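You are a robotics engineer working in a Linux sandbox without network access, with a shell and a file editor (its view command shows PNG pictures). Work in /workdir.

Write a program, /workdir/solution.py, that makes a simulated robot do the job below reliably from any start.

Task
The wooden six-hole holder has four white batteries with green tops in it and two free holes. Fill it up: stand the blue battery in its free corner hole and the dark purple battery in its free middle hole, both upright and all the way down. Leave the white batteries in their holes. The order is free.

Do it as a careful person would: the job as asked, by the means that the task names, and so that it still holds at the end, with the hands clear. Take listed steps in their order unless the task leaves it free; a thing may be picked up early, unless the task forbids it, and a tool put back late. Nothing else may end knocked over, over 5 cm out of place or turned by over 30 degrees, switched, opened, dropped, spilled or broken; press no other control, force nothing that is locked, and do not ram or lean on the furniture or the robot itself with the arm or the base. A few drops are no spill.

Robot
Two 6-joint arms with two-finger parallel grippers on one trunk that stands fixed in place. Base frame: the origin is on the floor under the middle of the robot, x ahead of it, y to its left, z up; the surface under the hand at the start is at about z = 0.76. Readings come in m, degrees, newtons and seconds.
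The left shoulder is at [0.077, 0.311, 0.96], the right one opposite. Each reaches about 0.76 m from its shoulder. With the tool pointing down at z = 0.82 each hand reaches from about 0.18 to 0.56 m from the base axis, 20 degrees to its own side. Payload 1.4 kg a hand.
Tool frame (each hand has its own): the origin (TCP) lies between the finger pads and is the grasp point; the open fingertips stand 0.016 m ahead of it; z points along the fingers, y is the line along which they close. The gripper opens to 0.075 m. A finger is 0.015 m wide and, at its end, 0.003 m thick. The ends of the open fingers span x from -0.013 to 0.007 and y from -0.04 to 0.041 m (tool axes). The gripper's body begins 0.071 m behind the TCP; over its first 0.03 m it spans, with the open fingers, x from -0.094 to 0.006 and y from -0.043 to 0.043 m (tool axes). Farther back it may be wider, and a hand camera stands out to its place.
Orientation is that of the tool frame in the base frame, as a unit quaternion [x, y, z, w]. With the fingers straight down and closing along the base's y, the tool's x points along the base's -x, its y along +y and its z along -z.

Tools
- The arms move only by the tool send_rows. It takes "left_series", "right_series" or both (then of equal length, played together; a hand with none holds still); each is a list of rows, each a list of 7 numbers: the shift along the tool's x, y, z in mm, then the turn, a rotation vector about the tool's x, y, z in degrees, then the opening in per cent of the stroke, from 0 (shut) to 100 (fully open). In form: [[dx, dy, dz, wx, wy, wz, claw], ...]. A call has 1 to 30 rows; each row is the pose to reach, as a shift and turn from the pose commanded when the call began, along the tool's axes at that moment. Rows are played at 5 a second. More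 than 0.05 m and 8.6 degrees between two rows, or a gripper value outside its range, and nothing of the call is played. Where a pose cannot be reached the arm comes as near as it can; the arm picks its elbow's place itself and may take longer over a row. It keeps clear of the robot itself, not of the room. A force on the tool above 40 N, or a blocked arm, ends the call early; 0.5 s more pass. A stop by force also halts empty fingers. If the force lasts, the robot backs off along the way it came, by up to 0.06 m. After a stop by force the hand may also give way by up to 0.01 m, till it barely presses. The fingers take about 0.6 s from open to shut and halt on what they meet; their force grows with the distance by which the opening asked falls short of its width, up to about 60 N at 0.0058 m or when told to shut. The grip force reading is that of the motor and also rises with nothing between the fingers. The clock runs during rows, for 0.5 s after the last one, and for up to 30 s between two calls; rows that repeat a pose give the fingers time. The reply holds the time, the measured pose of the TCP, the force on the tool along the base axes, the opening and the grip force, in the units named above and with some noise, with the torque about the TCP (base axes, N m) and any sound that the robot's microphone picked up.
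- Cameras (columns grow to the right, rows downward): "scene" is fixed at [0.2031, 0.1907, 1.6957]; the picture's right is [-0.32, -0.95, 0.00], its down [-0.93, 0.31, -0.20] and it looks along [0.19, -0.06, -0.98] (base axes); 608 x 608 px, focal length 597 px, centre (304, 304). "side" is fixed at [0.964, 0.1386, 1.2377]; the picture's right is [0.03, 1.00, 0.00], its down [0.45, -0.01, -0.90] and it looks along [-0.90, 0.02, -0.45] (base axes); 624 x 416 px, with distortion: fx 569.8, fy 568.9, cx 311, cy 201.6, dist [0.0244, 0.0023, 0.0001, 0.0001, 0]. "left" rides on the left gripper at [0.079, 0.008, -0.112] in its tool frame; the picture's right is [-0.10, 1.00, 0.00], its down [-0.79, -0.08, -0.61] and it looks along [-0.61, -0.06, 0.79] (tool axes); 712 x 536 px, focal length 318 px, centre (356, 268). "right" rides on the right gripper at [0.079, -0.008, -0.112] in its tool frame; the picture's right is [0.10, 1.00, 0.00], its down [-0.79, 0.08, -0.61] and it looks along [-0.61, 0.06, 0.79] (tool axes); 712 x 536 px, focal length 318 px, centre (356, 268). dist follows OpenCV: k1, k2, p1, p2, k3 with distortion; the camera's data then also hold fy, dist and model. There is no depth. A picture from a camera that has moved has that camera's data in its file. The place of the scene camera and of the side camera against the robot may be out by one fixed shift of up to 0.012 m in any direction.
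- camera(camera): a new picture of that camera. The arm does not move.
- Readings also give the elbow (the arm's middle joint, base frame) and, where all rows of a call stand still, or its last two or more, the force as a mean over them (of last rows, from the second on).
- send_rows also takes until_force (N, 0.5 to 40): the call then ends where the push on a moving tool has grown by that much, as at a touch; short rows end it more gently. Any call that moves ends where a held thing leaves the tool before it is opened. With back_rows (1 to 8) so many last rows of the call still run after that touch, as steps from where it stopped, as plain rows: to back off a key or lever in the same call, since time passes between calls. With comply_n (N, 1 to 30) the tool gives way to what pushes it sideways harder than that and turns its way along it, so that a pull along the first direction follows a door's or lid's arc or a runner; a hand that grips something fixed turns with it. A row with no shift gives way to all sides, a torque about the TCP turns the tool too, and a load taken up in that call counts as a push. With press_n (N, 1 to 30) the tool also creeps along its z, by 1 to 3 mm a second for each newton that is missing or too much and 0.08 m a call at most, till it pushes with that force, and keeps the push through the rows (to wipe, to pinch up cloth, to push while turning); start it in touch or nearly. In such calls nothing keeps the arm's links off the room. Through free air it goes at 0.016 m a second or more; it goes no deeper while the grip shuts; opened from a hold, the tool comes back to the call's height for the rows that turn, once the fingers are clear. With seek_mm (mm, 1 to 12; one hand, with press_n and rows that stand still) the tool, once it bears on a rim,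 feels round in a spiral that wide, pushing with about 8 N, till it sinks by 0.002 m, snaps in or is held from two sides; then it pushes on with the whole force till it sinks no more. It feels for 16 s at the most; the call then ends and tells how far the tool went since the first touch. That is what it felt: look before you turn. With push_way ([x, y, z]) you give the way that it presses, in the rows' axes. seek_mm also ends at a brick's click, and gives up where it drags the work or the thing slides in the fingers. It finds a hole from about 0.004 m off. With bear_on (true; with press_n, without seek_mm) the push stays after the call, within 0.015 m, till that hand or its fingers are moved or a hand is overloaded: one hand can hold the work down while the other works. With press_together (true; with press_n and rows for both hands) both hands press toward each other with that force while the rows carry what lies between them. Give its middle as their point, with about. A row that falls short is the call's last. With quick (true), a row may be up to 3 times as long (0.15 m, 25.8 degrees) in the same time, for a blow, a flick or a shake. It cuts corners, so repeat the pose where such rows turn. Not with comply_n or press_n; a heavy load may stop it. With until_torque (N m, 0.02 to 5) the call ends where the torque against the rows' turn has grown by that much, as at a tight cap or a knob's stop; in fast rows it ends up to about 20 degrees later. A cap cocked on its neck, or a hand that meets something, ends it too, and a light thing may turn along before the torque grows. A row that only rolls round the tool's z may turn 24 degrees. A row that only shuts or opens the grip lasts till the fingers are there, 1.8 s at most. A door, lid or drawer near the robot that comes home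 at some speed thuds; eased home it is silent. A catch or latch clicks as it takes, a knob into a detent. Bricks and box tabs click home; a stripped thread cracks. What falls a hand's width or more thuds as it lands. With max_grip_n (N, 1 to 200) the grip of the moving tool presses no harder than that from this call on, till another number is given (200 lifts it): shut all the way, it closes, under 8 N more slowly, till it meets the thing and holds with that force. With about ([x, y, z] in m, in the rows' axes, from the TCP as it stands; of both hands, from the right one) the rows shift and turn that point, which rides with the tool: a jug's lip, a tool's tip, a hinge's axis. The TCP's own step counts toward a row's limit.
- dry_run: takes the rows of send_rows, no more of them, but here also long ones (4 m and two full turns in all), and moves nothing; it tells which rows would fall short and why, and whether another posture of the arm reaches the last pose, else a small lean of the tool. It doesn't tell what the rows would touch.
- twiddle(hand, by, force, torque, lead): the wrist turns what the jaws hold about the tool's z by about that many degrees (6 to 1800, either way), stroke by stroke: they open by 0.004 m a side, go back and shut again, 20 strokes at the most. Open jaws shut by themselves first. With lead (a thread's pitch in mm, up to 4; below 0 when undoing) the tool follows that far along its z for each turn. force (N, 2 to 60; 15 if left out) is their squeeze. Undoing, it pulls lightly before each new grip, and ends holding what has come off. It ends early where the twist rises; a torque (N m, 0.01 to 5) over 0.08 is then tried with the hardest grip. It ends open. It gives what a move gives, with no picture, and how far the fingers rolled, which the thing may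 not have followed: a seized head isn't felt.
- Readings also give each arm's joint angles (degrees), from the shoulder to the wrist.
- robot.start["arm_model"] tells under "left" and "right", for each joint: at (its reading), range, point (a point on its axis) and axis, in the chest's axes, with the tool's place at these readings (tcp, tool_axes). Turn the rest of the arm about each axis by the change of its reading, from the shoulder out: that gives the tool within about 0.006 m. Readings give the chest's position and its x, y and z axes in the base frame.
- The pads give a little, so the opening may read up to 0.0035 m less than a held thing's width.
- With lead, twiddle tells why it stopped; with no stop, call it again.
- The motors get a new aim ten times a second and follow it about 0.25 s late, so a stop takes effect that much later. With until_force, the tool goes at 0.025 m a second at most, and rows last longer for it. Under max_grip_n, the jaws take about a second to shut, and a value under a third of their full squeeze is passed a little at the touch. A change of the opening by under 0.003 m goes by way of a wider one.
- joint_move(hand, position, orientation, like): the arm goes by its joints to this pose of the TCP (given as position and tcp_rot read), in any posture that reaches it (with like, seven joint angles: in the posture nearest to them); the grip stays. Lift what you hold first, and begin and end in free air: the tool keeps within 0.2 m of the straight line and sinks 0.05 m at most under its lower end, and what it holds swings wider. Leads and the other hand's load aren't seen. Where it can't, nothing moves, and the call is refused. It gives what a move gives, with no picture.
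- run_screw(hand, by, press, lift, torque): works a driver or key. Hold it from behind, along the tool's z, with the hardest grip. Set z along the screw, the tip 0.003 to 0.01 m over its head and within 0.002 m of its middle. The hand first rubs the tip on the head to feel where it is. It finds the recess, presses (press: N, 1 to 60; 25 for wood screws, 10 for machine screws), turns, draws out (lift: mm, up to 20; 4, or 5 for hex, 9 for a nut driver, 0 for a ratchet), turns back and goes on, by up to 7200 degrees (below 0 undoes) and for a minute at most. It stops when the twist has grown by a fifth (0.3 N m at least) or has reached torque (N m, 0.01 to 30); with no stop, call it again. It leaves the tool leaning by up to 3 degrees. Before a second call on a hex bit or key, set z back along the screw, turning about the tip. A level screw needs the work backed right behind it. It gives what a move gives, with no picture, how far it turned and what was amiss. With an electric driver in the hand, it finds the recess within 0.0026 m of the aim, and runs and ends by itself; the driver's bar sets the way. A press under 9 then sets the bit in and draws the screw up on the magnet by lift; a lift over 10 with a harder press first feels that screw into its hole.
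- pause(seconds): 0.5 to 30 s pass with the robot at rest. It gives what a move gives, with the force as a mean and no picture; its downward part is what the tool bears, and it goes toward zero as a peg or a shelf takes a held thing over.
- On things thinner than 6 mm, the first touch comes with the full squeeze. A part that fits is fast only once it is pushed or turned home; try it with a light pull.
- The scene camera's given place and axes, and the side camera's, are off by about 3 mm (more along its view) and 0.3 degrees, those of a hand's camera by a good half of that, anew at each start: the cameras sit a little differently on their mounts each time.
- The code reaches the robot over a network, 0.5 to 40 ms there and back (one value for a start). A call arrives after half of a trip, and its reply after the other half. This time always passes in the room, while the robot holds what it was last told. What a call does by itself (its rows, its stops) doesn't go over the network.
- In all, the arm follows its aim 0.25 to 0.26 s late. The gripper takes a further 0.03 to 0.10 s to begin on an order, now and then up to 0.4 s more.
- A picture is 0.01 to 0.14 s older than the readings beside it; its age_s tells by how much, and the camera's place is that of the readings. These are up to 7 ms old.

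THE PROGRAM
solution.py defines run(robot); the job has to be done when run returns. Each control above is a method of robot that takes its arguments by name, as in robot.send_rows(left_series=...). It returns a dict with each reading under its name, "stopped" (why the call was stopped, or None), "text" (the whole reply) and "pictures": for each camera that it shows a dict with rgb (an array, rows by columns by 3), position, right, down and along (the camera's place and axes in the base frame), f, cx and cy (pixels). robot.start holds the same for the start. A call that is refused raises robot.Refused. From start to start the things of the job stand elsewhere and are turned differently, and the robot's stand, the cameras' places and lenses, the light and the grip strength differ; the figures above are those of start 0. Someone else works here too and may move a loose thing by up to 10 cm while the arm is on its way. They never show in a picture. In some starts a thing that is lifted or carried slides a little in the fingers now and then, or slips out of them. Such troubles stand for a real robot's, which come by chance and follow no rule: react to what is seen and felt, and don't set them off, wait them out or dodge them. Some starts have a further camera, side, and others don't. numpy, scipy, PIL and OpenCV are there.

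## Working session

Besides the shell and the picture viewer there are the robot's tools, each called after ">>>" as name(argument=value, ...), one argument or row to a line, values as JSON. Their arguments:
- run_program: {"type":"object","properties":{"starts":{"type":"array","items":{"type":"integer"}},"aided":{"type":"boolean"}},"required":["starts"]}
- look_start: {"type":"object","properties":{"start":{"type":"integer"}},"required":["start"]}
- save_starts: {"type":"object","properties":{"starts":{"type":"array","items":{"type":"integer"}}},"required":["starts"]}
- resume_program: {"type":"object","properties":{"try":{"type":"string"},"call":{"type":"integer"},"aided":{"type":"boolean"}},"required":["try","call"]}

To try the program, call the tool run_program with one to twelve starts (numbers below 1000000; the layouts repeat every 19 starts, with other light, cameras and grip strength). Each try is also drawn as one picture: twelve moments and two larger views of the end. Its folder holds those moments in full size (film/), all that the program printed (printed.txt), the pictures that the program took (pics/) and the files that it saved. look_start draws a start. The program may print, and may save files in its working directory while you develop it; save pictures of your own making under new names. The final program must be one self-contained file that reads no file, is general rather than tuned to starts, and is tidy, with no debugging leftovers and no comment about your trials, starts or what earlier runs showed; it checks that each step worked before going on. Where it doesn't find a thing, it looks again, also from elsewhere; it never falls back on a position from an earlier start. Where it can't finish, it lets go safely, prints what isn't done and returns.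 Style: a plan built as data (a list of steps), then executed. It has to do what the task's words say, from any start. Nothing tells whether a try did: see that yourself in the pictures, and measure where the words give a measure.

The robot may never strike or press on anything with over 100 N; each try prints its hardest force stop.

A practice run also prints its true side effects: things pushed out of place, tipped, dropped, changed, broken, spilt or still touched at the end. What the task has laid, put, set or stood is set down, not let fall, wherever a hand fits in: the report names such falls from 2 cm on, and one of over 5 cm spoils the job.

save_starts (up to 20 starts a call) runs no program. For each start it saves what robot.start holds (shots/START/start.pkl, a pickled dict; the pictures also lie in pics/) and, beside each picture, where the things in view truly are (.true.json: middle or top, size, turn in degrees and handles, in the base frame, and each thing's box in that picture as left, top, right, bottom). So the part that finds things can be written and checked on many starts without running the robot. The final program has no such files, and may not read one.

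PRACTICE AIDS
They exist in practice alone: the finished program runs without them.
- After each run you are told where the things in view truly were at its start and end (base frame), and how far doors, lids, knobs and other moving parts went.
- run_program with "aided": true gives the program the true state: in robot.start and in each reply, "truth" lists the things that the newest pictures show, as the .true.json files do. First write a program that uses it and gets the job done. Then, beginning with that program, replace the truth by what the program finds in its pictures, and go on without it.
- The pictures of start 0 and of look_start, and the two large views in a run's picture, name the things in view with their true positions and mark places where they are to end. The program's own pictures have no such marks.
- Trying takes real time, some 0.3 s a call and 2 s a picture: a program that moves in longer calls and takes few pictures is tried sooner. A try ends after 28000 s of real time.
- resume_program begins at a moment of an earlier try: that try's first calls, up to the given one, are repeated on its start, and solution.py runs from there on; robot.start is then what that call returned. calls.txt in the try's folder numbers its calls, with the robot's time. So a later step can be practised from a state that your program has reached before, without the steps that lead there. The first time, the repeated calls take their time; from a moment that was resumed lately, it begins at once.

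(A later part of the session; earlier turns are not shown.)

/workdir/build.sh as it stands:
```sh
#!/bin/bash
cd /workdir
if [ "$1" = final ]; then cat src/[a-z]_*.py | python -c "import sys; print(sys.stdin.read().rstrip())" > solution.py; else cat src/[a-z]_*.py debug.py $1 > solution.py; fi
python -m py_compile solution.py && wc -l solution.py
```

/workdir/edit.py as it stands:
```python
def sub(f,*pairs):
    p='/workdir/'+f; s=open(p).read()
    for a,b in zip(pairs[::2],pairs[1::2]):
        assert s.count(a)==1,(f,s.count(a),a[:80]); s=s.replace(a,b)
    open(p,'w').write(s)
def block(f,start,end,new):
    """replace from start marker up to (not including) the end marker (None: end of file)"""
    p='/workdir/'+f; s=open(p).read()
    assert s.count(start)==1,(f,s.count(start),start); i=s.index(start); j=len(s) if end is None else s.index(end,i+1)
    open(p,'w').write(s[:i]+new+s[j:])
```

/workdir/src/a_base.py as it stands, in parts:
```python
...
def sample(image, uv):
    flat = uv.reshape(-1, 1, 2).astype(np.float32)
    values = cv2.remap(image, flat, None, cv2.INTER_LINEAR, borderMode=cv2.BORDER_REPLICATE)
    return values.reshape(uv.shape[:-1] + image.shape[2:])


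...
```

>>> run_program(
  starts=[7,12,13,14,15,16],
  aided=true,
)

```text
start 7: the program ran to its end; ended at 65 s after 40 calls; force stops 0; side effects: none; picture: runs/015_start7/film.png
truly, at the start (base frame, m): zinc carbon battery middle [0.46, 0.075, 0.767], turned -180.0 degrees; wooden battery holder front left hole top [0.388, -0.085, 0.763], turned 90.0 degrees; alkaline battery middle [0.47, -0.118, 0.785], turned 10.0 degrees; wooden battery holder front middle hole top [0.388, -0.055, 0.763], turned 90.0 degrees; propeller middle [0.392, 0.44, 0.826], turned to -0.0 degrees (shut 0.0, open 360.0); rechargeable battery middle [0.358, -0.085, 0.788], turned 90.0 degrees; rechargeable battery middle [0.358, -0.055, 0.788], turned 90.0 degrees; rechargeable battery middle [0.358, -0.025, 0.788], turned 90.0 degrees; wooden battery holder middle [0.373, -0.055, 0.775], turned 90.0 degrees; rechargeable battery middle [0.388, -0.025, 0.788], turned 90.0 degrees; motor rig second spring contact middle [0.394, 0.372, 0.775], slid to -0.0 (shut 0.0, open 0.004); motor switch middle [0.445, 0.434, 0.795], turned to -0.0 degrees (shut 0.0, open 34.0); motor test rig middle [0.41, 0.4, 0.801], turned 90.0 degrees; wooden panel middle [0.28, 0.59, 0.763], turned 93.0 degrees; motor rig first spring contact middle [0.446, 0.342, 0.775], slid to -0.0 (shut 0.0, open 0.004); first label right end middle [0.533, -0.203, 0.76], turned to -0.0 degrees (shut -150.0, open 150.0)
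truly, at the end (base frame, m): zinc carbon battery middle [0.46, 0.075, 0.767], turned -180.0 degrees; wooden battery holder front left hole top [0.384, -0.088, 0.763], turned 88.0 degrees; alkaline battery middle [0.384, -0.058, 0.788], turned -5.0 degrees; wooden battery holder front middle hole top [0.385, -0.058, 0.763], turned 88.0 degrees; rechargeable battery middle [0.354, -0.087, 0.788], turned 88.0 degrees; rechargeable battery middle [0.355, -0.057, 0.788], turned 88.0 degrees; rechargeable battery middle [0.356, -0.027, 0.788], turned 88.0 degrees; square wooden frame middle [0.376, 0.123, 0.761], turned 90.0 degrees; wooden battery holder middle [0.37, -0.057, 0.775], turned 88.0 degrees; rechargeable battery middle [0.386, -0.028, 0.788], turned 88.0 degrees; motor rig second spring contact middle [0.394, 0.372, 0.775], slid to -0.0 (shut 0.0, open 0.004); propeller middle [0.392, 0.44, 0.826], turned to -0.0 degrees (shut 0.0, open 360.0); motor test rig middle [0.41, 0.4, 0.801], turned 90.0 degrees; first label right end middle [0.533, -0.203, 0.76], turned to -0.0 degrees (shut -150.0, open 150.0); paper label middle [0.533, -0.226, 0.76], turned 90.0 degrees; first label left end middle [0.533, -0.248, 0.76], turned to -0.0 degrees (shut -150.0, open 150.0)
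truly, parts that move: propeller turns from 0 (shut) to 360 (open) degrees: -0 at the start, -0 to -0 on the way, -0 at the end; motor rig second spring contact slides from 0 (shut) to 4 (open) mm: -0 at the start, -0 to -0 on the way, -0 at the end; motor switch turns from 0 (shut) to 34 (open) degrees: -0 at the start, -0 to -0 on the way, -0 at the end; motor rig first spring contact slides from 0 (shut) to 4 (open) mm: -0 at the start, -0 to -0 on the way, -0 at the end; first label right end turns from -150 (shut) to 150 (open) degrees: -0 at the start, -0 to -0 on the way, -0 at the end; first label left end turns from -150 (shut) to 150 (open) degrees: -0 at the start, -0 to -0 on the way, -0 at the end; fourth label right end turns from -150 (shut) to 150 (open) degrees: -0 at the start, -0 to -0 on the way, -0 at the end; fourth label left end turns from -150 (shut) to 150 (open) degrees: -0 at the start, -0 to -0 on the way, -0 at the end
                    ~~~~~~~~~~~~^^^^^^^^^^^^^^^^^^^^^^^^^^^^^^^
  File "solution.py", line 1081, in seen_as
    return np.max([sample(view.maps[surface], uv) * view.shows(uv) for view, uv in pixels]
                   ~~~~~~^^^^^^^^^^^^^^^^^^^^^^^^
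  File "solution.py", line 190, in sample
    values = cv2.remap(image, flat, None, cv2.INTER_LINEAR, borderMode=cv2.BORDER_REPLICATE)
cv2.error: OpenCV(4.12.0) /io/opencv/modules/imgproc/src/imgwarp.cpp:1713: error: (-215:Assertion failed) dst.cols < SHRT_MAX && dst.rows < SHRT_MAX && src.cols < SHRT_MAX && src.rows < SHRT_MAX in function 'remap'

start 12: the program ran to its end; ended at 61 s after 42 calls; force stops 0; side effects: none; picture: runs/015_start12/film.png
truly, at the start (base frame, m): zinc carbon battery middle [0.41, 0.075, 0.767], turned -180.0 degrees; wooden battery holder front left hole top [0.338, -0.085, 0.763], turned 90.0 degrees; alkaline battery middle [0.335, -0.137, 0.785], turned -11.0 degrees; wooden battery holder front middle hole top [0.338, -0.055, 0.763], turned 90.0 degrees; propeller middle [0.342, 0.44, 0.826], turned to -0.0 degrees (shut 0.0, open 360.0); rechargeable battery middle [0.308, -0.085, 0.788], turned 90.0 degrees; rechargeable battery middle [0.308, -0.055, 0.788], turned 90.0 degrees; wooden battery holder middle [0.323, -0.055, 0.775], turned 90.0 degrees; rechargeable battery middle [0.338, -0.025, 0.788], turned 90.0 degrees; motor switch middle [0.395, 0.433, 0.795], turned to -0.0 degrees (shut 0.0, open 34.0); first label right end middle [0.483, -0.204, 0.76], turned to -0.0 degrees (shut -150.0, open 150.0); rechargeable battery middle [0.308, -0.025, 0.788], turned 90.0 degrees; paper label middle [0.483, -0.226, 0.76], turned 90.0 degrees; first label left end middle [0.483, -0.248, 0.76], turned to -0.0 degrees (shut -150.0, open 150.0); motor rig second spring contact middle [0.344, 0.372, 0.775], slid to -0.0 (shut 0.0, open 0.004); motor test rig middle [0.36, 0.4, 0.801], turned 90.0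 degrees
truly, at the end (base frame, m): zinc carbon battery middle [0.41, 0.075, 0.767], turned -180.0 degrees; wooden battery holder front left hole top [0.338, -0.085, 0.763], turned 90.0 degrees; alkaline battery middle [0.337, -0.055, 0.788], turned -26.0 degrees; wooden battery holder front middle hole top [0.338, -0.055, 0.763], turned 90.0 degrees; rechargeable battery middle [0.308, -0.085, 0.788], turned 90.0 degrees; rechargeable battery middle [0.308, -0.055, 0.788], turned 90.0 degrees; square wooden frame middle [0.326, 0.123, 0.761], turned 90.0 degrees; rechargeable battery middle [0.308, -0.025, 0.788], turned 90.0 degrees; wooden battery holder middle [0.323, -0.055, 0.775], turned 90.0 degrees; rechargeable battery middle [0.338, -0.025, 0.788], turned 90.0 degrees; motor rig second spring contact middle [0.344, 0.372, 0.775], slid to -0.0 (shut 0.0, open 0.004); first label right end middle [0.483, -0.204, 0.76], turned to -0.0 degrees (shut -150.0, open 150.0); paper label middle [0.483, -0.226, 0.76], turned 90.0 degrees; first label left end middle [0.483, -0.248, 0.76], turned to -0.0 degrees (shut -150.0, open 150.0); fourth label right end middle [0.523, 0.151, 0.76], turned to -0.0 degrees (shut -150.0, open 150.0); motor test rig middle [0.36, 0.4, 0.801], turned 90.0 degrees
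truly, parts that move: propeller turns from 0 (shut) to 360 (open) degrees: -0 at the start, -0 to -0 on the way, -0 at the end; motor switch turns from 0 (shut) to 34 (open) degrees: -0 at the start, -0 to -0 on the way, -0 at the end; first label right end turns from -150 (shut) to 150 (open) degrees: -0 at the start, -0 to -0 on the way, -0 at the end; first label left end turns from -150 (shut) to 150 (open) degrees: -0 at the start, -0 to -0 on the way, -0 at the end; motor rig second spring contact slides from 0 (shut) to 4 (open) mm: -0 at the start, -0 to -0 on the way, -0 at the end; motor rig first spring contact slides from 0 (shut) to 4 (open) mm: -0 at the start, -0 to -0 on the way, -0 at the end; fourth label left end turns from -150 (shut) to 150 (open) degrees: -0 at the start, -0 to -0 on the way, -0 at the end; third label right end turns from -150 (shut) to 150 (open) degrees: -0 at the start, -0 to -0 on the way, -0 at the end
                    ~~~~~~~~~~~~^^^^^^^^^^^^^^^^^^^^^^^^^^^^^^^
  File "solution.py", line 1081, in seen_as
    return np.max([sample(view.maps[surface], uv) * view.shows(uv) for view, uv in pixels]
                   ~~~~~~^^^^^^^^^^^^^^^^^^^^^^^^
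  File "solution.py", line 190, in sample
    values = cv2.remap(image, flat, None, cv2.INTER_LINEAR, borderMode=cv2.BORDER_REPLICATE)
cv2.error: OpenCV(4.12.0) /io/opencv/modules/imgproc/src/imgwarp.cpp:1713: error: (-215:Assertion failed) dst.cols < SHRT_MAX && dst.rows < SHRT_MAX && src.cols < SHRT_MAX && src.rows < SHRT_MAX in function 'remap'

start 13: the program ran to its end; ended at 64 s after 41 calls; force stops 0; side effects: none; picture: runs/015_start13/film.png
truly, at the start (base frame, m): zinc carbon battery middle [0.46, 0.025, 0.767], turned -180.0 degrees; wooden battery holder front left hole top [0.388, -0.135, 0.763], turned 90.0 degrees; alkaline battery middle [0.407, -0.219, 0.785], turned 149.0 degrees; wooden battery holder front middle hole top [0.388, -0.105, 0.763], turned 90.0 degrees; propeller middle [0.392, 0.39, 0.826], turned to -0.0 degrees (shut 0.0, open 360.0); rechargeable battery middle [0.358, -0.135, 0.788], turned 90.0 degrees; rechargeable battery middle [0.358, -0.105, 0.788], turned 90.0 degrees; motor switch middle [0.445, 0.383, 0.795], turned to -0.0 degrees (shut 0.0, open 34.0); motor test rig middle [0.41, 0.35, 0.801], turned 90.0 degrees; wooden battery holder middle [0.373, -0.105, 0.775], turned 90.0 degrees; motor rig second spring contact middle [0.394, 0.322, 0.775], slid to -0.0 (shut 0.0, open 0.004); rechargeable battery middle [0.358, -0.075, 0.788], turned 90.0 degrees; rechargeable battery middle [0.388, -0.075, 0.788], turned 90.0 degrees; wooden panel middle [0.28, 0.54, 0.763], turned 93.0 degrees; first label right end middle [0.533, -0.254, 0.76], turned to -0.0 degrees (shut -150.0, open 150.0); paper label middle [0.533, -0.276, 0.76], turned 90.0 degrees
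truly, at the end (base frame, m): zinc carbon battery middle [0.46, 0.025, 0.767], turned -180.0 degrees; wooden battery holder front left hole top [0.388, -0.135, 0.763], turned 90.0 degrees; alkaline battery middle [0.388, -0.105, 0.788], turned 89.0 degrees; wooden battery holder front middle hole top [0.388, -0.105, 0.763], turned 90.0 degrees; rechargeable battery middle [0.358, -0.135, 0.788], turned 90.0 degrees; rechargeable battery middle [0.358, -0.105, 0.788], turned 90.0 degrees; rechargeable battery middle [0.358, -0.075, 0.788], turned 90.0 degrees; wooden battery holder middle [0.373, -0.105, 0.775], turned 90.0 degrees; rechargeable battery middle [0.388, -0.075, 0.788], turned 90.0 degrees; square wooden frame middle [0.376, 0.073, 0.761], turned 90.0 degrees; motor rig second spring contact middle [0.394, 0.322, 0.775], slid to -0.0 (shut 0.0, open 0.004); propeller middle [0.392, 0.39, 0.826], turned to -0.0 degrees (shut 0.0, open 360.0); motor test rig middle [0.41, 0.35, 0.801], turned 90.0 degrees; first label right end middle [0.533, -0.254, 0.76], turned to -0.0 degrees (shut -150.0, open 150.0); motor switch middle [0.445, 0.383, 0.795], turned to -0.0 degrees (shut 0.0, open 34.0); paper label middle [0.533, -0.276, 0.76], turned 90.0 degrees
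truly, parts that move: propeller turns from 0 (shut) to 360 (open) degrees: -0 at the start, -0 to -0 on the way, -0 at the end; motor switch turns from 0 (shut) to 34 (open) degrees: -0 at the start, -0 to -0 on the way, -0 at the end; motor rig second spring contact slides from 0 (shut) to 4 (open) mm: -0 at the start, -0 to -0 on the way, -0 at the end; first label right end turns from -150 (shut) to 150 (open) degrees: -0 at the start, -0 to -0 on the way, -0 at the end; third label right end turns from -150 (shut) to 150 (open) degrees: -0 at the start, -0 to -0 on the way, -0 at the end; fourth label left end turns from -150 (shut) to 150 (open) degrees: -0 at the start, -0 to -0 on the way, -0 at the end; third label left end turns from -150 (shut) to 150 (open) degrees: -0 at the start, -0 to -0 on the way, -0 at the end; fourth label right end turns from -150 (shut) to 150 (open) degrees: -0 at the start, -0 to -0 on the way, -0 at the end
                    ~~~~~~~~~~~~^^^^^^^^^^^^^^^^^^^^^^^^^^^^^^^
  File "solution.py", line 1081, in seen_as
    return np.max([sample(view.maps[surface], uv) * view.shows(uv) for view, uv in pixels]
                   ~~~~~~^^^^^^^^^^^^^^^^^^^^^^^^
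  File "solution.py", line 190, in sample
    values = cv2.remap(image, flat, None, cv2.INTER_LINEAR, borderMode=cv2.BORDER_REPLICATE)
cv2.error: OpenCV(4.12.0) /io/opencv/modules/imgproc/src/imgwarp.cpp:1713: error: (-215:Assertion failed) dst.cols < SHRT_MAX && dst.rows < SHRT_MAX && src.cols < SHRT_MAX && src.rows < SHRT_MAX in function 'remap'

start 14: the program ran to its end; ended at 73 s after 42 calls; force stops 0; side effects: none; picture: runs/015_start14/film.png
truly, at the start (base frame, m): zinc carbon battery middle [0.46, 0.075, 0.767], turned -180.0 degrees; wooden battery holder front left hole top [0.388, -0.085, 0.763], turned 90.0 degrees; alkaline battery middle [0.47, -0.131, 0.785], turned -175.0 degrees; wooden battery holder front middle hole top [0.388, -0.055, 0.763], turned 90.0 degrees; propeller middle [0.392, 0.44, 0.826], turned to -0.0 degrees (shut 0.0, open 360.0); rechargeable battery middle [0.358, -0.085, 0.788], turned 90.0 degrees; rechargeable battery middle [0.358, -0.055, 0.788], turned 90.0 degrees; rechargeable battery middle [0.358, -0.025, 0.788], turned 90.0 degrees; wooden battery holder middle [0.373, -0.055, 0.775], turned 90.0 degrees; rechargeable battery middle [0.388, -0.025, 0.788], turned 90.0 degrees; motor rig second spring contact middle [0.394, 0.372, 0.775], slid to -0.0 (shut 0.0, open 0.004); motor switch middle [0.445, 0.433, 0.795], turned to -0.0 degrees (shut 0.0, open 34.0); motor test rig middle [0.41, 0.4, 0.801], turned 90.0 degrees; wooden panel middle [0.28, 0.59, 0.763], turned 93.0 degrees; motor rig first spring contact middle [0.446, 0.342, 0.775], slid to -0.0 (shut 0.0, open 0.004); first label right end middle [0.533, -0.204, 0.76], turned to -0.0 degrees (shut -150.0, open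 150.0)
truly, at the end (base frame, m): zinc carbon battery middle [0.46, 0.075, 0.767], turned -180.0 degrees; wooden battery holder front left hole top [0.388, -0.085, 0.763], turned 90.0 degrees; alkaline battery middle [0.388, -0.056, 0.788], turned 65.0 degrees; wooden battery holder front middle hole top [0.388, -0.055, 0.763], turned 90.0 degrees; rechargeable battery middle [0.358, -0.085, 0.788], turned 90.0 degrees; rechargeable battery middle [0.358, -0.055, 0.788], turned 90.0 degrees; square wooden frame middle [0.376, 0.123, 0.761], turned 90.0 degrees; rechargeable battery middle [0.358, -0.025, 0.788], turned 90.0 degrees; wooden battery holder middle [0.373, -0.055, 0.775], turned 90.0 degrees; rechargeable battery middle [0.388, -0.025, 0.788], turned 90.0 degrees; motor rig second spring contact middle [0.394, 0.372, 0.775], slid to -0.0 (shut 0.0, open 0.004); first label right end middle [0.533, -0.204, 0.76], turned to -0.0 degrees (shut -150.0, open 150.0); paper label middle [0.533, -0.226, 0.76], turned 90.0 degrees; first label left end middle [0.533, -0.248, 0.76], turned to -0.0 degrees (shut -150.0, open 150.0); propeller middle [0.392, 0.44, 0.826], turned to -0.0 degrees (shut 0.0, open 360.0); motor test rig middle [0.41, 0.4, 0.801], turned 90.0 degrees
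truly, parts that move: propeller turns from 0 (shut) to 360 (open) degrees: -0 at the start, -0 to -0 on the way, -0 at the end; motor rig second spring contact slides from 0 (shut) to 4 (open) mm: -0 at the start, -0 to -0 on the way, -0 at the end; motor switch turns from 0 (shut) to 34 (open) degrees: -0 at the start, -0 to -0 on the way, -0 at the end; motor rig first spring contact slides from 0 (shut) to 4 (open) mm: -0 at the start, -0 to -0 on the way, -0 at the end; first label right end turns from -150 (shut) to 150 (open) degrees: -0 at the start, -0 to -0 on the way, -0 at the end; first label left end turns from -150 (shut) to 150 (open) degrees: -0 at the start, -0 to -0 on the way, -0 at the end; fourth label left end turns from -150 (shut) to 150 (open) degrees: -0 at the start, -0 to -0 on the way, -0 at the end; fourth label right end turns from -150 (shut) to 150 (open) degrees: -0 at the start, -0 to -0 on the way, -0 at the end
                    ~~~~~~~~~~~~^^^^^^^^^^^^^^^^^^^^^^^^^^^^^^^
  File "solution.py", line 1081, in seen_as
    return np.max([sample(view.maps[surface], uv) * view.shows(uv) for view, uv in pixels]
                   ~~~~~~^^^^^^^^^^^^^^^^^^^^^^^^
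  File "solution.py", line 190, in sample
    values = cv2.remap(image, flat, None, cv2.INTER_LINEAR, borderMode=cv2.BORDER_REPLICATE)
cv2.error: OpenCV(4.12.0) /io/opencv/modules/imgproc/src/imgwarp.cpp:1713: error: (-215:Assertion failed) dst.cols < SHRT_MAX && dst.rows < SHRT_MAX && src.cols < SHRT_MAX && src.rows < SHRT_MAX in function 'remap'

start 15: the program ran to its end; ended at 62 s after 42 calls; force stops 0; side effects: none; picture: runs/015_start15/film.png
truly, at the start (base frame, m): zinc carbon battery middle [0.41, 0.075, 0.767], turned -180.0 degrees; wooden battery holder front left hole top [0.338, -0.085, 0.763], turned 90.0 degrees; alkaline battery middle [0.404, -0.131, 0.785], turned 111.0 degrees; wooden battery holder front middle hole top [0.338, -0.055, 0.763], turned 90.0 degrees; propeller middle [0.342, 0.44, 0.826], turned to -0.0 degrees (shut 0.0, open 360.0); rechargeable battery middle [0.308, -0.085, 0.788], turned 90.0 degrees; rechargeable battery middle [0.308, -0.055, 0.788], turned 90.0 degrees; wooden battery holder middle [0.323, -0.055, 0.775], turned 90.0 degrees; rechargeable battery middle [0.308, -0.025, 0.788], turned 90.0 degrees; rechargeable battery middle [0.338, -0.025, 0.788], turned 90.0 degrees; motor switch middle [0.395, 0.434, 0.795], turned to -0.0 degrees (shut 0.0, open 34.0); motor rig second spring contact middle [0.344, 0.372, 0.775], slid to -0.0 (shut 0.0, open 0.004); motor test rig middle [0.36, 0.4, 0.801], turned 90.0 degrees; motor rig first spring contact middle [0.396, 0.342, 0.775], slid to -0.0 (shut 0.0, open 0.004); wooden panel middle [0.23, 0.59, 0.763], turned 93.0 degrees; first label right end middle [0.483, -0.203, 0.76], turned to -0.0 degrees (shut -150.0, open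 150.0)
truly, at the end (base frame, m): zinc carbon battery middle [0.41, 0.075, 0.767], turned -180.0 degrees; wooden battery holder front left hole top [0.337, -0.086, 0.763], turned 89.0 degrees; alkaline battery middle [0.336, -0.056, 0.788], turned 97.0 degrees; wooden battery holder front middle hole top [0.337, -0.056, 0.763], turned 89.0 degrees; rechargeable battery middle [0.307, -0.086, 0.788], turned 89.0 degrees; square wooden frame middle [0.326, 0.123, 0.761], turned 90.0 degrees; rechargeable battery middle [0.307, -0.055, 0.788], turned 89.0 degrees; rechargeable battery middle [0.307, -0.025, 0.788], turned 89.0 degrees; wooden battery holder middle [0.322, -0.056, 0.775], turned 89.0 degrees; rechargeable battery middle [0.337, -0.026, 0.788], turned 90.0 degrees; motor rig second spring contact middle [0.344, 0.372, 0.775], slid to -0.0 (shut 0.0, open 0.004); first label right end middle [0.483, -0.203, 0.76], turned to -0.0 degrees (shut -150.0, open 150.0); paper label middle [0.483, -0.226, 0.76], turned 90.0 degrees; first label left end middle [0.483, -0.248, 0.76], turned to -0.0 degrees (shut -150.0, open 150.0); fourth label right end middle [0.523, 0.151, 0.76], turned to -0.0 degrees (shut -150.0, open 150.0); paper label middle [0.523, 0.128, 0.76], turned 90.0 degrees
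truly, parts that move: propeller turns from 0 (shut) to 360 (open) degrees: -0 at the start, -0 to -0 on the way, -0 at the end; motor switch turns from 0 (shut) to 34 (open) degrees: -0 at the start, -0 to -0 on the way, -0 at the end; motor rig second spring contact slides from 0 (shut) to 4 (open) mm: -0 at the start, -0 to -0 on the way, -0 at the end; motor rig first spring contact slides from 0 (shut) to 4 (open) mm: -0 at the start, -0 to -0 on the way, -0 at the end; first label right end turns from -150 (shut) to 150 (open) degrees: -0 at the start, -0 to -0 on the way, -0 at the end; first label left end turns from -150 (shut) to 150 (open) degrees: -0 at the start, -0 to -0 on the way, -0 at the end; fourth label left end turns from -150 (shut) to 150 (open) degrees: -0 at the start, -0 to -0 on the way, -0 at the end; third label right end turns from -150 (shut) to 150 (open) degrees: -0 at the start, -0 to -0 on the way, -0 at the end
                    ~~~~~~~~~~~~^^^^^^^^^^^^^^^^^^^^^^^^^^^^^^^
  File "solution.py", line 1081, in seen_as
    return np.max([sample(view.maps[surface], uv) * view.shows(uv) for view, uv in pixels]
                   ~~~~~~^^^^^^^^^^^^^^^^^^^^^^^^
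  File "solution.py", line 190, in sample
    values = cv2.remap(image, flat, None, cv2.INTER_LINEAR, borderMode=cv2.BORDER_REPLICATE)
cv2.error: OpenCV(4.12.0) /io/opencv/modules/imgproc/src/imgwarp.cpp:1713: error: (-215:Assertion failed) dst.cols < SHRT_MAX && dst.rows < SHRT_MAX && src.cols < SHRT_MAX && src.rows < SHRT_MAX in function 'remap'

start 16: the program ran to its end; ended at 68 s after 41 calls; force stops 0; side effects: none; picture: runs/015_start16/film.png
truly, at the start (base frame, m): zinc carbon battery middle [0.41, 0.125, 0.767], turned -180.0 degrees; wooden battery holder front left hole top [0.338, -0.035, 0.763], turned 90.0 degrees; alkaline battery middle [0.444, 0.047, 0.785], turned -113.0 degrees; wooden battery holder front middle hole top [0.338, -0.005, 0.763], turned 90.0 degrees; rechargeable battery middle [0.308, 0.025, 0.788], turned 90.0 degrees; square wooden frame middle [0.326, 0.173, 0.761], turned 90.0 degrees; rechargeable battery middle [0.338, 0.025, 0.788], turned 90.0 degrees; rechargeable battery middle [0.308, -0.005, 0.788], turned 90.0 degrees; wooden battery holder middle [0.323, -0.005, 0.775], turned 90.0 degrees; rechargeable battery middle [0.308, -0.035, 0.788], turned 90.0 degrees; fourth label left end middle [0.523, 0.156, 0.76], turned to -0.0 degrees (shut -150.0, open 150.0); paper label middle [0.523, 0.178, 0.76], turned 90.0 degrees; third label right end middle [0.526, 0.083, 0.76], turned to -0.0 degrees (shut -150.0, open 150.0); fourth label right end middle [0.523, 0.201, 0.76], turned to -0.0 degrees (shut -150.0, open 150.0); paper label middle [0.526, 0.061, 0.76], turned 90.0 degrees; third label left end middle [0.526, 0.038, 0.76], turned to -0.0 degrees (shut -150.0, open 150.0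)
truly, at the end (base frame, m): zinc carbon battery middle [0.41, 0.125, 0.767], turned -180.0 degrees; wooden battery holder front left hole top [0.333, -0.029, 0.763], turned 92.0 degrees; alkaline battery middle [0.331, 0.001, 0.788], turned -128.0 degrees; wooden battery holder front middle hole top [0.332, 0.001, 0.763], turned 92.0 degrees; square wooden frame middle [0.326, 0.173, 0.761], turned 90.0 degrees; rechargeable battery middle [0.303, -0.03, 0.788], turned 92.0 degrees; rechargeable battery middle [0.3, 0.03, 0.788], turned 92.0 degrees; rechargeable battery middle [0.331, 0.031, 0.788], turned 91.0 degrees; rechargeable battery middle [0.302, 0.0, 0.788], turned 92.0 degrees; wooden battery holder middle [0.317, 0.0, 0.775], turned 92.0 degrees; first label right end middle [0.483, -0.153, 0.76], turned to -0.0 degrees (shut -150.0, open 150.0); paper label middle [0.483, -0.176, 0.76], turned 90.0 degrees; first label left end middle [0.483, -0.198, 0.76], turned to -0.0 degrees (shut -150.0, open 150.0); motor rig second spring contact middle [0.344, 0.422, 0.775], slid to -0.0 (shut 0.0, open 0.004); second label left end middle [0.526, -0.082, 0.76], turned to -0.0 degrees (shut -150.0, open 150.0); fourth label left end middle [0.523, 0.156, 0.76], turned to -0.0 degrees (shut -150.0, open 150.0)
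truly, parts that move: fourth label left end turns from -150 (shut) to 150 (open) degrees: -0 at the start, -0 to -0 on the way, -0 at the end; third label right end turns from -150 (shut) to 150 (open) degrees: -0 at the start, -0 to -0 on the way, -0 at the end; fourth label right end turns from -150 (shut) to 150 (open) degrees: -0 at the start, -0 to -0 on the way, -0 at the end; third label left end turns from -150 (shut) to 150 (open) degrees: -0 at the start, -0 to -0 on the way, -0 at the end; motor rig first spring contact slides from 0 (shut) to 4 (open) mm: -0 at the start, -0 to -0 on the way, -0 at the end; motor rig second spring contact slides from 0 (shut) to 4 (open) mm: -0 at the start, -0 to -0 on the way, -0 at the end; first label right end turns from -150 (shut) to 150 (open) degrees: -0 at the start, -0 to -0 on the way, -0 at the end; first label left end turns from -150 (shut) to 150 (open) degrees: -0 at the start, -0 to -0 on the way, -0 at the end
                    ~~~~~~~~~~~~^^^^^^^^^^^^^^^^^^^^^^^^^^^^^^^
  File "solution.py", line 1081, in seen_as
    return np.max([sample(view.maps[surface], uv) * view.shows(uv) for view, uv in pixels]
                   ~~~~~~^^^^^^^^^^^^^^^^^^^^^^^^
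  File "solution.py", line 190, in sample
    values = cv2.remap(image, flat, None, cv2.INTER_LINEAR, borderMode=cv2.BORDER_REPLICATE)
cv2.error: OpenCV(4.12.0) /io/opencv/modules/imgproc/src/imgwarp.cpp:1713: error: (-215:Assertion failed) dst.cols < SHRT_MAX && dst.rows < SHRT_MAX && src.cols < SHRT_MAX && src.rows < SHRT_MAX in function 'remap'
```

```bash
cd /workdir; python - <<'E'
from edit import *
sub('src/a_base.py','''    flat = uv.reshape(-1, 1, 2).astype(np.float32)
    values = cv2.remap(image, flat, None''','''    grid = uv.reshape(len(uv), -1, 2).astype(np.float32)
    values = cv2.remap(image, grid, None''')
E
./build.sh; grep -v "^\s*File\|^    " runs/015_start16/dbg.txt | cut -c1-230 | head -70
```

```text
1687 solution.py
[1 4s]    mv l 14 [ 42.9  25.5  -7.6  11.  -27.6  44.4 100. ] {} -> [264.9 154.9 975.8] F [ 1.4 -0.7  1.8] w 74.9 
[2 8s]    mv r 18 [  1.5 -84.1  41.1 -11.6 -27.5 -43.8 100. ] {} -> [ 263.7 -155.1  977.4] F [0.7 3.  1.3] w 74.9 
[3 8s]   look l LOCK jump [10.7  1.7 -6.2] [-0.5  3.8  0.3] err [10.7  1.7 -6.2] [-0.5  3.8  0.3] 
[4 8s]   look r LOCK jump [ -2.4 -12.7  -6. ] [-1.4  2.  -2.1] err [ -2.4 -12.7  -6. ] [-1.4  2.  -2.1] 
[4 8s] SURVEY (array([329.5, -12.1, 790. ]), np.float64(-2.7), {}) ['purple foot [453.   33.7 760.3] axis [ 0.2 -0.1 57.3] ERR [ 0.2 -0.4  0.3] truetilt 0', 'blue foot [421.3  88.8 767.4] axis [ 2.9 57.2 -0.4] ERR [-0.   0.2  0.2]
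[4 8s]  grip 0.6 left [453.1  33.6 808.8] yaw 150 lean -15 0.0375 cpu 1.5
[4 8s] STEP pick_up purple
[4 8s]  grip 0.6 left [453.1  33.6 808.8] yaw 150 lean -15 0.0375 cpu 1.6
[5 18s]    mv r 24 [ -4.3  -7.8  58.1 -23.4  -6.6 -76.4 100. ] {} -> [ 293.7 -136.8  933.4] F [-0.9  0.5  1.6] w 74.9 
[5 18s]  watcher [ 290.2 -150.   927.3] yaw 309 lean -23 cam-spot [-108.7 -286.3  211.1] goal [453.1  33.6 833.8] yaw 150 lean -15 cpu 0.6
[6 22s]    mv l 14 [-132.6   37.4  203.4   -7.4   12.8  -12.6  100. ] {} -> [443.2  26.8 869.1] F [0.8 0.  1.6] w 74.9 
[7 22s]   look l LOCK jump [ 0.4 -7.4  5.1] [-0.2  0.3 -0. ] err [ 8.5 -3.  -5.5] [-0.3  3.6  0.6] 
[8 22s]   look r LOCK jump [3.7 1.2 1.8] [ 0.2  0.3 -0.2] err [  0.2 -12.   -4.4] [-1.2  2.4 -2.1] 
[8 22s]  sight purple foot [452.4  33.7 760.3] axis [ 0.2 -0.2 57.3] ERR [-0.4 -0.4  0.3] truetilt 0 
[9 23s]    mv l 4 [ 3.2  9.5 -2.9 -0.7  0.9  0.1 50. ] {} -> [443.5  34.8 868.6] F [-3.2  0.8  0.4] w 38.0 
[10 25s]    mv l 6 [11.3 -0.7 31.1 -0.  -0.5 -0.6 50. ] {'until_force': 16} -> [442.4  36.7 837.7] F [0.1 0.2 1.4] w 38.0 
[11 25s]   look l LOCK jump [-0.4 -2.   0.5] [ 0.2 -0.  -0.2] err [ 7.8 -4.7 -5. ] [-0.2  3.6  0.5] 
[12 25s]   look r LOCK jump [ 0.1 -0.4 -0.1] [ 0.   0.1 -0. ] err [  0.3 -12.4  -4.4] [-1.2  2.5 -2.1] 
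[12 25s]  sight purple foot [452.7  34.  760.2] axis [ 0.1 -0.4 57.3] ERR [-0.1 -0.2  0.2] truetilt 0 
[13 27s]    mv l 3 [-2.3  2.4 -0.8  0.  -0.4 -0.  50. ] {} -> [445.9  38.7 837.8] F [ 1.  -1.   1.4] w 38.0 
[14 29s]    mv l 5 [ 8.1 -1.5 21.9 -0.1  0.   0.2 50. ] {'until_force': 16} -> [445.2  37.8 816.7] F [ 0.8 -0.2  1.7] w 38.0 
[15 29s]   look l LOCK jump [ 1.   1.  -0.2] [-0.2 -0.1  0. ] err [ 8.4 -4.1 -5.2] [-0.3  3.5  0.5] 
[16 29s]   look r LOCK jump [-0.  -0.2 -0.1] [-0.   0.1 -0. ] err [  0.3 -12.5  -4.5] [-1.2  2.6 -2.1] 
[16 29s]  sight purple foot [452.6  33.7 760. ] axis [ 0.1 -0.3 57.3] ERR [-0.2 -0.5  0. ] truetilt 0 
[17 30s]    mv l 3 [-1.1 -3.  -1.   0.2 -0.8  0.2 50. ] {'until_force': 16} -> [443.8  36.9 812.8] F [ 1.4 -0.7  1. ] w 38.0 
[18 31s]    mv l 2 [0. 0. 0. 0. 0. 0. 0.] {} -> [443.7  36.8 812.8] F [ 0.7 -1.1  0.8] w 12.9 
[18 31s] STEP insert purple
[19 38s]    mv r 30 [ 38.1  24.8 -32.    9.5  -6.3 134.3 100. ] {} -> [ 296.5 -193.3  934.3] F [ 5.7 -0.2  1.4] w 74.9 
[20 39s]    mv r 2 [  0.   0.   0.   0.   0.   0. 100.] {} -> [ 296.4 -193.6  934.5] F [ 2.5 -0.2  1.3] w 74.9 
[20 39s]  watcher [ 292.7 -202.7  931.9] yaw 168 lean -1 cam-spot [-142.1 -232.1  186.3] goal [344.4 -12.8 834.6] yaw 135 lean -15 cpu 0.4
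[21 42s]    mv l 10 [ 52.2 -97.3 -67.2   4.8   0.1  14.1   0. ] {} -> [334.5 -15.6 861.4] F [-0.3  0.2  1.4] w 12.9 
[22 42s]   look l LOCK jump [-1.   3.6 -0.8] [0.5 0.2 0.2] err [ 8.   3.8 -5.9] [1.  3.7 0.7] foot-mouth [-2.2  1.3 17.9]
[23 42s]   look r LOCK jump [-0.2  0.7  2.8] [ 0.6 -0.6 -0.4] err [-3.9 -8.4  0.2] [ 0.3  2.1 -2.4] 
[23 42s]  sight purple foot [342.4 -11.8 808.7] axis [-0.1 -0.  57.3] ERR [-0.2 -0.   0.7] truetilt 0 held [11.9 -0.1 45.3] [-14.4   0.  -55.5]
[24 44s]    mv l 7 [ 14.8  -1.5  11.    0.2 -19.5  -0.7   0. ] {} -> [325.2  -7.2 844.4] F [-0.6  1.9  1.6] w 12.9 
[25 44s]   look l LOCK jump [ 0.   0.3 -1.1] [-0.3  0.5 -0.2] err [ 9.3  4.5 -9.8] [ 0.4  4.  -0.4] foot-mouth [ 0.1 -1.4  0.4]
[26 45s]    mv l 3 [-6.2  0.7 -1.6 -0.6  0.1  0.2  0. ] {} -> [325.5  -7.4 845.8] F [-2.2  3.7 -0.1] w 12.9 
[27 46s]    mv l 3 [-1.9  0.6 -0.9 -0.1  0.1 -0.1  0. ] {} -> [326.8  -8.  847.2] F [-2.4  2.9  0.4] w 12.9 
[28 48s]    mv l 9 [14.9 -1.5  3.3 -0.1  2.6  0.2  0. ] {} -> [323.3  -5.  840.8] F [-0.4  2.3 -0.4] w 12.9 
[29 48s]   look l LOCK jump [ 2.3 -2.6  0.3] [-0.  -0.1 -0.6] err [11.6  2.1 -9.3] [ 0.4  3.9 -0.9] foot-mouth [ 0.1 -0.7 -3. ]
[30 52s]    mv l 16 [-8.7  1.4 19.   0.8 17.1  0.9  0. ] {} -> [332.4 -11.9 826.3] F [-3.5  3.5  0.4] w 12.9 
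[31 52s]   look l LOCK jump [ 2.9 -4.1 -0.6] [ 0.  -0.  -1.5] err [12.7 -2.  -5.8] [ 1.   3.5 -1.2] foot-mouth [  0.1  -0.2 -16.3]
[32 54s]    mv l 6 [14.3 -0.1 17.2 -0.1  0.2 -0.7  0. ] {} -> [330.7 -10.7 815.3] F [ 0.6 -4.2  7.1] w 12.9 
[33 54s]   look l LOCK jump [-0.3  1.   0.7] [0.  0.  0.1] err [13.4 -2.  -5.3] [ 1.   3.6 -1.4] foot-mouth [ -0.9   0.5 -26.8]
[34 55s]    mv l 1 [-5.9 -1.2 -7.  -0.  -0.3  0.3  0. ] {} -> [330.4 -11.1 815.8] F [-0.9 -0.1  0.1] w 12.9 
[35 56s]    mv l 2 [ 0.   0.   0.   0.   0.   0.  29.3] {} -> [330.2 -11.2 815.7] F [0.1 0.1 0.8] w 21.7 
[36 59s]    mv l 11 [-24.2   2.5 -51.4   0.5  -0.9   1.4  29.3] {} -> [333.8 -14.1 862.7] F [-0.7 -0.8 -2.2] w 21.7 
[37 62s]    mv l 13 [ 140.2   58.8 -159.3   -1.7  -13.8   -1.4   29.3] {} -> [252.2 153.8 981.2] F [ 0.5 -3.3  1. ] w 21.7 
[38 63s]    mv l 2 [  0.   0.   0.   0.   0.   0. 100.] {} -> [252.1 153.6 981.1] F [-0.5 -2.3  0.9] w 74.9 
[39 67s]    mv r 17 [ 37.1  64.7 -21.1  10.  -11.2 -60.1 100. ] {} -> [ 263.8 -140.9  984.8] F [2.6 1.4 1.9] w 74.9 
[40 67s]   look l LOCK jump [ 6.8 -3.9  0.3] [-0.1 -0.3 -1.4] err [19.1 -2.1 -6.5] [-0.3  3.5 -1.6] 
[41 67s]   look r LOCK jump [ 2.5 -3.8  0.3] [-0.2 -0.1 -1.5] err [  1.1 -17.   -6. ] [-1.6  2.  -3.6] 
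[41 67s] SURVEY (array([329.5, -12.1, 790. ]), np.float64(-2.7), {1: 'purple'}) ['blue foot [430.   80.2 767.2] axis [ 4.9 57.1 -0.2] ERR [-0.4  0.3  0.1] truetilt 90']
[41 67s] Traceback (most recent call last):
cv2.error: OpenCV(4.12.0) /io/opencv/modules/imgproc/src/imgwarp.cpp:1713: error: (-215:Assertion failed) dst.cols < SHRT_MAX && dst.rows < SHRT_MAX && src.cols < SHRT_MAX && src.rows < SHRT_MAX in function 'remap'


[41 67s] END cpu 8.520664856
```

```bash
cd /workdir; grep -v "^\s*File\|^    " runs/015_start7/dbg.txt | cut -c1-230 | sed -n '/STEP insert/,/SURVEY/p'
```

```text
[16 27s] STEP insert purple
[17 34s]    mv l 30 [  29.8   11.9   31.7   -6.5   -5.5 -123.4  100. ] {} -> [333.8 128.8 930.6] F [-4.1  0.3 -0.7] w 75.0 
[18 36s]    mv l 5 [ -3.   -1.5  -2.2   0.6  -1.7 -11.7 100. ] {} -> [336.6 127.  932.1] F [ 2.5 -1.2 -0.6] w 75.0 
[18 36s]  watcher [328.8 119.6 929.2] yaw 192 lean -1 cam-spot [-142.   230.8  187.2] goal [379.7 -67.4 834.7] yaw 195 lean -15 cpu 0.4
[19 38s]    mv r 9 [ 25.8  92.2 -59.2   4.4  -0.8  14.8   0. ] {} -> [391.  -52.2 855.6] F [0.2 0.4 0.3] w 12.6 
[20 38s]   look r LOCK jump [ 0.6 -0.9 -0.7] [-0.2  0.4 -0.1] err [ -9.9 -12.6   0.7] [ 1.7 -0.  -0.6] foot-mouth [ 0.7  2.2 18.6]
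[21 38s]   look l LOCK jump [-2.2 -3.6  0.8] [ 0.2  0.  -0.4] err [-10.  -11.   -2.1] [ 3.  -1.6 -1.1] 
[21 38s]  sight purple foot [381.2 -64.7 808.6] axis [ 0.1 -0.1 57.3] ERR [-0.6 -0.4  0.6] truetilt 0 held [11.7  0.2 46.2] [-14.1  -0.3 -55.5]
[22 40s]    mv r 7 [ 21.7  -7.2  19.3  -6.8 -17.2   2.    0. ] {} -> [378.6 -65.3 834. ] F [-0.4  0.3  1.7] w 12.6 
[23 40s]   look r LOCK jump [-1.1  0.3  0.2] [-0.2 -0.1  0.3] err [-11.7 -11.7   2.6] [ 1.4 -0.5  0.2] foot-mouth [ 0.1 -0.5  1.6]
[24 41s]    mv r 3 [-4.9  1.6 -0.7 -0.3 -0.4  0.1  0. ] {} -> [378.9 -64.9 833.1] F [-2.7 -1.8  0.3] w 12.6 
[25 42s]    mv r 3 [-2.4  0.8 -1.  -0.   0.2  0.   0. ] {} -> [379.7 -64.5 833.9] F [-3.5 -2.7  0.1] w 12.6 
[26 44s]    mv r 3 [-1.5  1.  -0.9  0.   0.2  0.2  0. ] {} -> [379.6 -63.7 835. ] F [-2.3 -1.2  0. ] w 12.6 
[27 46s]    mv r 9 [10.9 -4.   2.3  0.7  1.7 -0.4  0. ] {} -> [377.9 -65.4 830.1] F [-2.7 -1.7  1.2] w 12.6 
[28 46s]   look r LOCK jump [1.8 1.2 0.2] [-0.  -0.1  0.6] err [ -9.9 -10.6   2.7] [ 1.3 -0.6  0.8] foot-mouth [ 0.6  0.4 -2.4]
[29 49s]    mv r 13 [-8.4  8.4 14.7  5.9 16.7 -3.   0. ] {} -> [385.6 -57.4 820. ] F [-3.  -2.7 -0.4] w 12.6 
[30 49s]   look r LOCK jump [ 2.1  1.8 -0.3] [-0.   0.   1.3] err [-6.2 -9.8  0.7] [ 1.6 -0.2  1.1] foot-mouth [ -0.7  -0.2 -16.9]
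[31 51s]    mv r 6 [ 9.1 -2.6 19.6  0.   0.2  0.9  0. ] {} -> [386.  -58.8 809.7] F [0.5 1.3 5.9] w 12.6 
[32 51s]   look r LOCK jump [-1.3  0.4  0.4] [ 0. -0.  0.] err [-6.9 -8.9  1.2] [ 1.6 -0.2  1.4] foot-mouth [ -0.6  -0.3 -26.7]
[33 52s]    mv r 1 [-5.1  0.1 -7.8 -0.1 -0.7 -0.4  0. ] {} -> [385.4 -58.4 809.9] F [-2.9 -1.9  1.2] w 12.6 
[34 54s]    mv r 2 [ 0.   0.   0.   0.   0.   0.  29.3] {} -> [385.6 -58.5 810.1] F [-0.6 -0.4 -0.2] w 21.6 
[35 56s]    mv r 11 [-17.1   1.8 -53.9  -0.6  -0.8  -1.4  29.3] {} -> [385.7 -57.1 855.6] F [ 5.3  3.5 -1.6] w 21.6 
[36 59s]    mv r 12 [ 103.1  -54.4 -140.2  -10.8  -13.8  -25.5   29.3] {} -> [ 278.3 -141.2  975.6] F [0.7 2.  1.1] w 21.6 
[37 60s]    mv r 2 [  0.   0.   0.   0.   0.   0. 100.] {} -> [ 275.6 -142.4  974.9] F [0.5 0.  0.2] w 74.7 
[38 64s]    mv l 17 [ 56.9  20.1 -55.6 -11.4 -10.3  60.9 100. ] {} -> [272.9 160.6 971.5] F [ 0.5  0.  -0.8] w 75.0 
[39 64s]   look l LOCK jump [-1.5  0.3 -0.3] [-0.2  0.1  1.3] err [-9.8 -6.6  1.5] [ 2.5 -2.   1.3] 
[40 64s]   look r LOCK jump [ 3.5 -0.2  0.5] [-0.  -0.3  1.2] err [-8.6 -9.9  1.7] [ 1.7 -1.   1.5] 
[40 64s] SURVEY (array([364.7, -67.2, 790. ]), np.float64(-0.7), {1: 'purple'}) ['blue foot [452.8  42.9 767.2] axis [-0.6 57.3 -0.2] ERR [0.9 1.  0.2] truetilt 90']
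```

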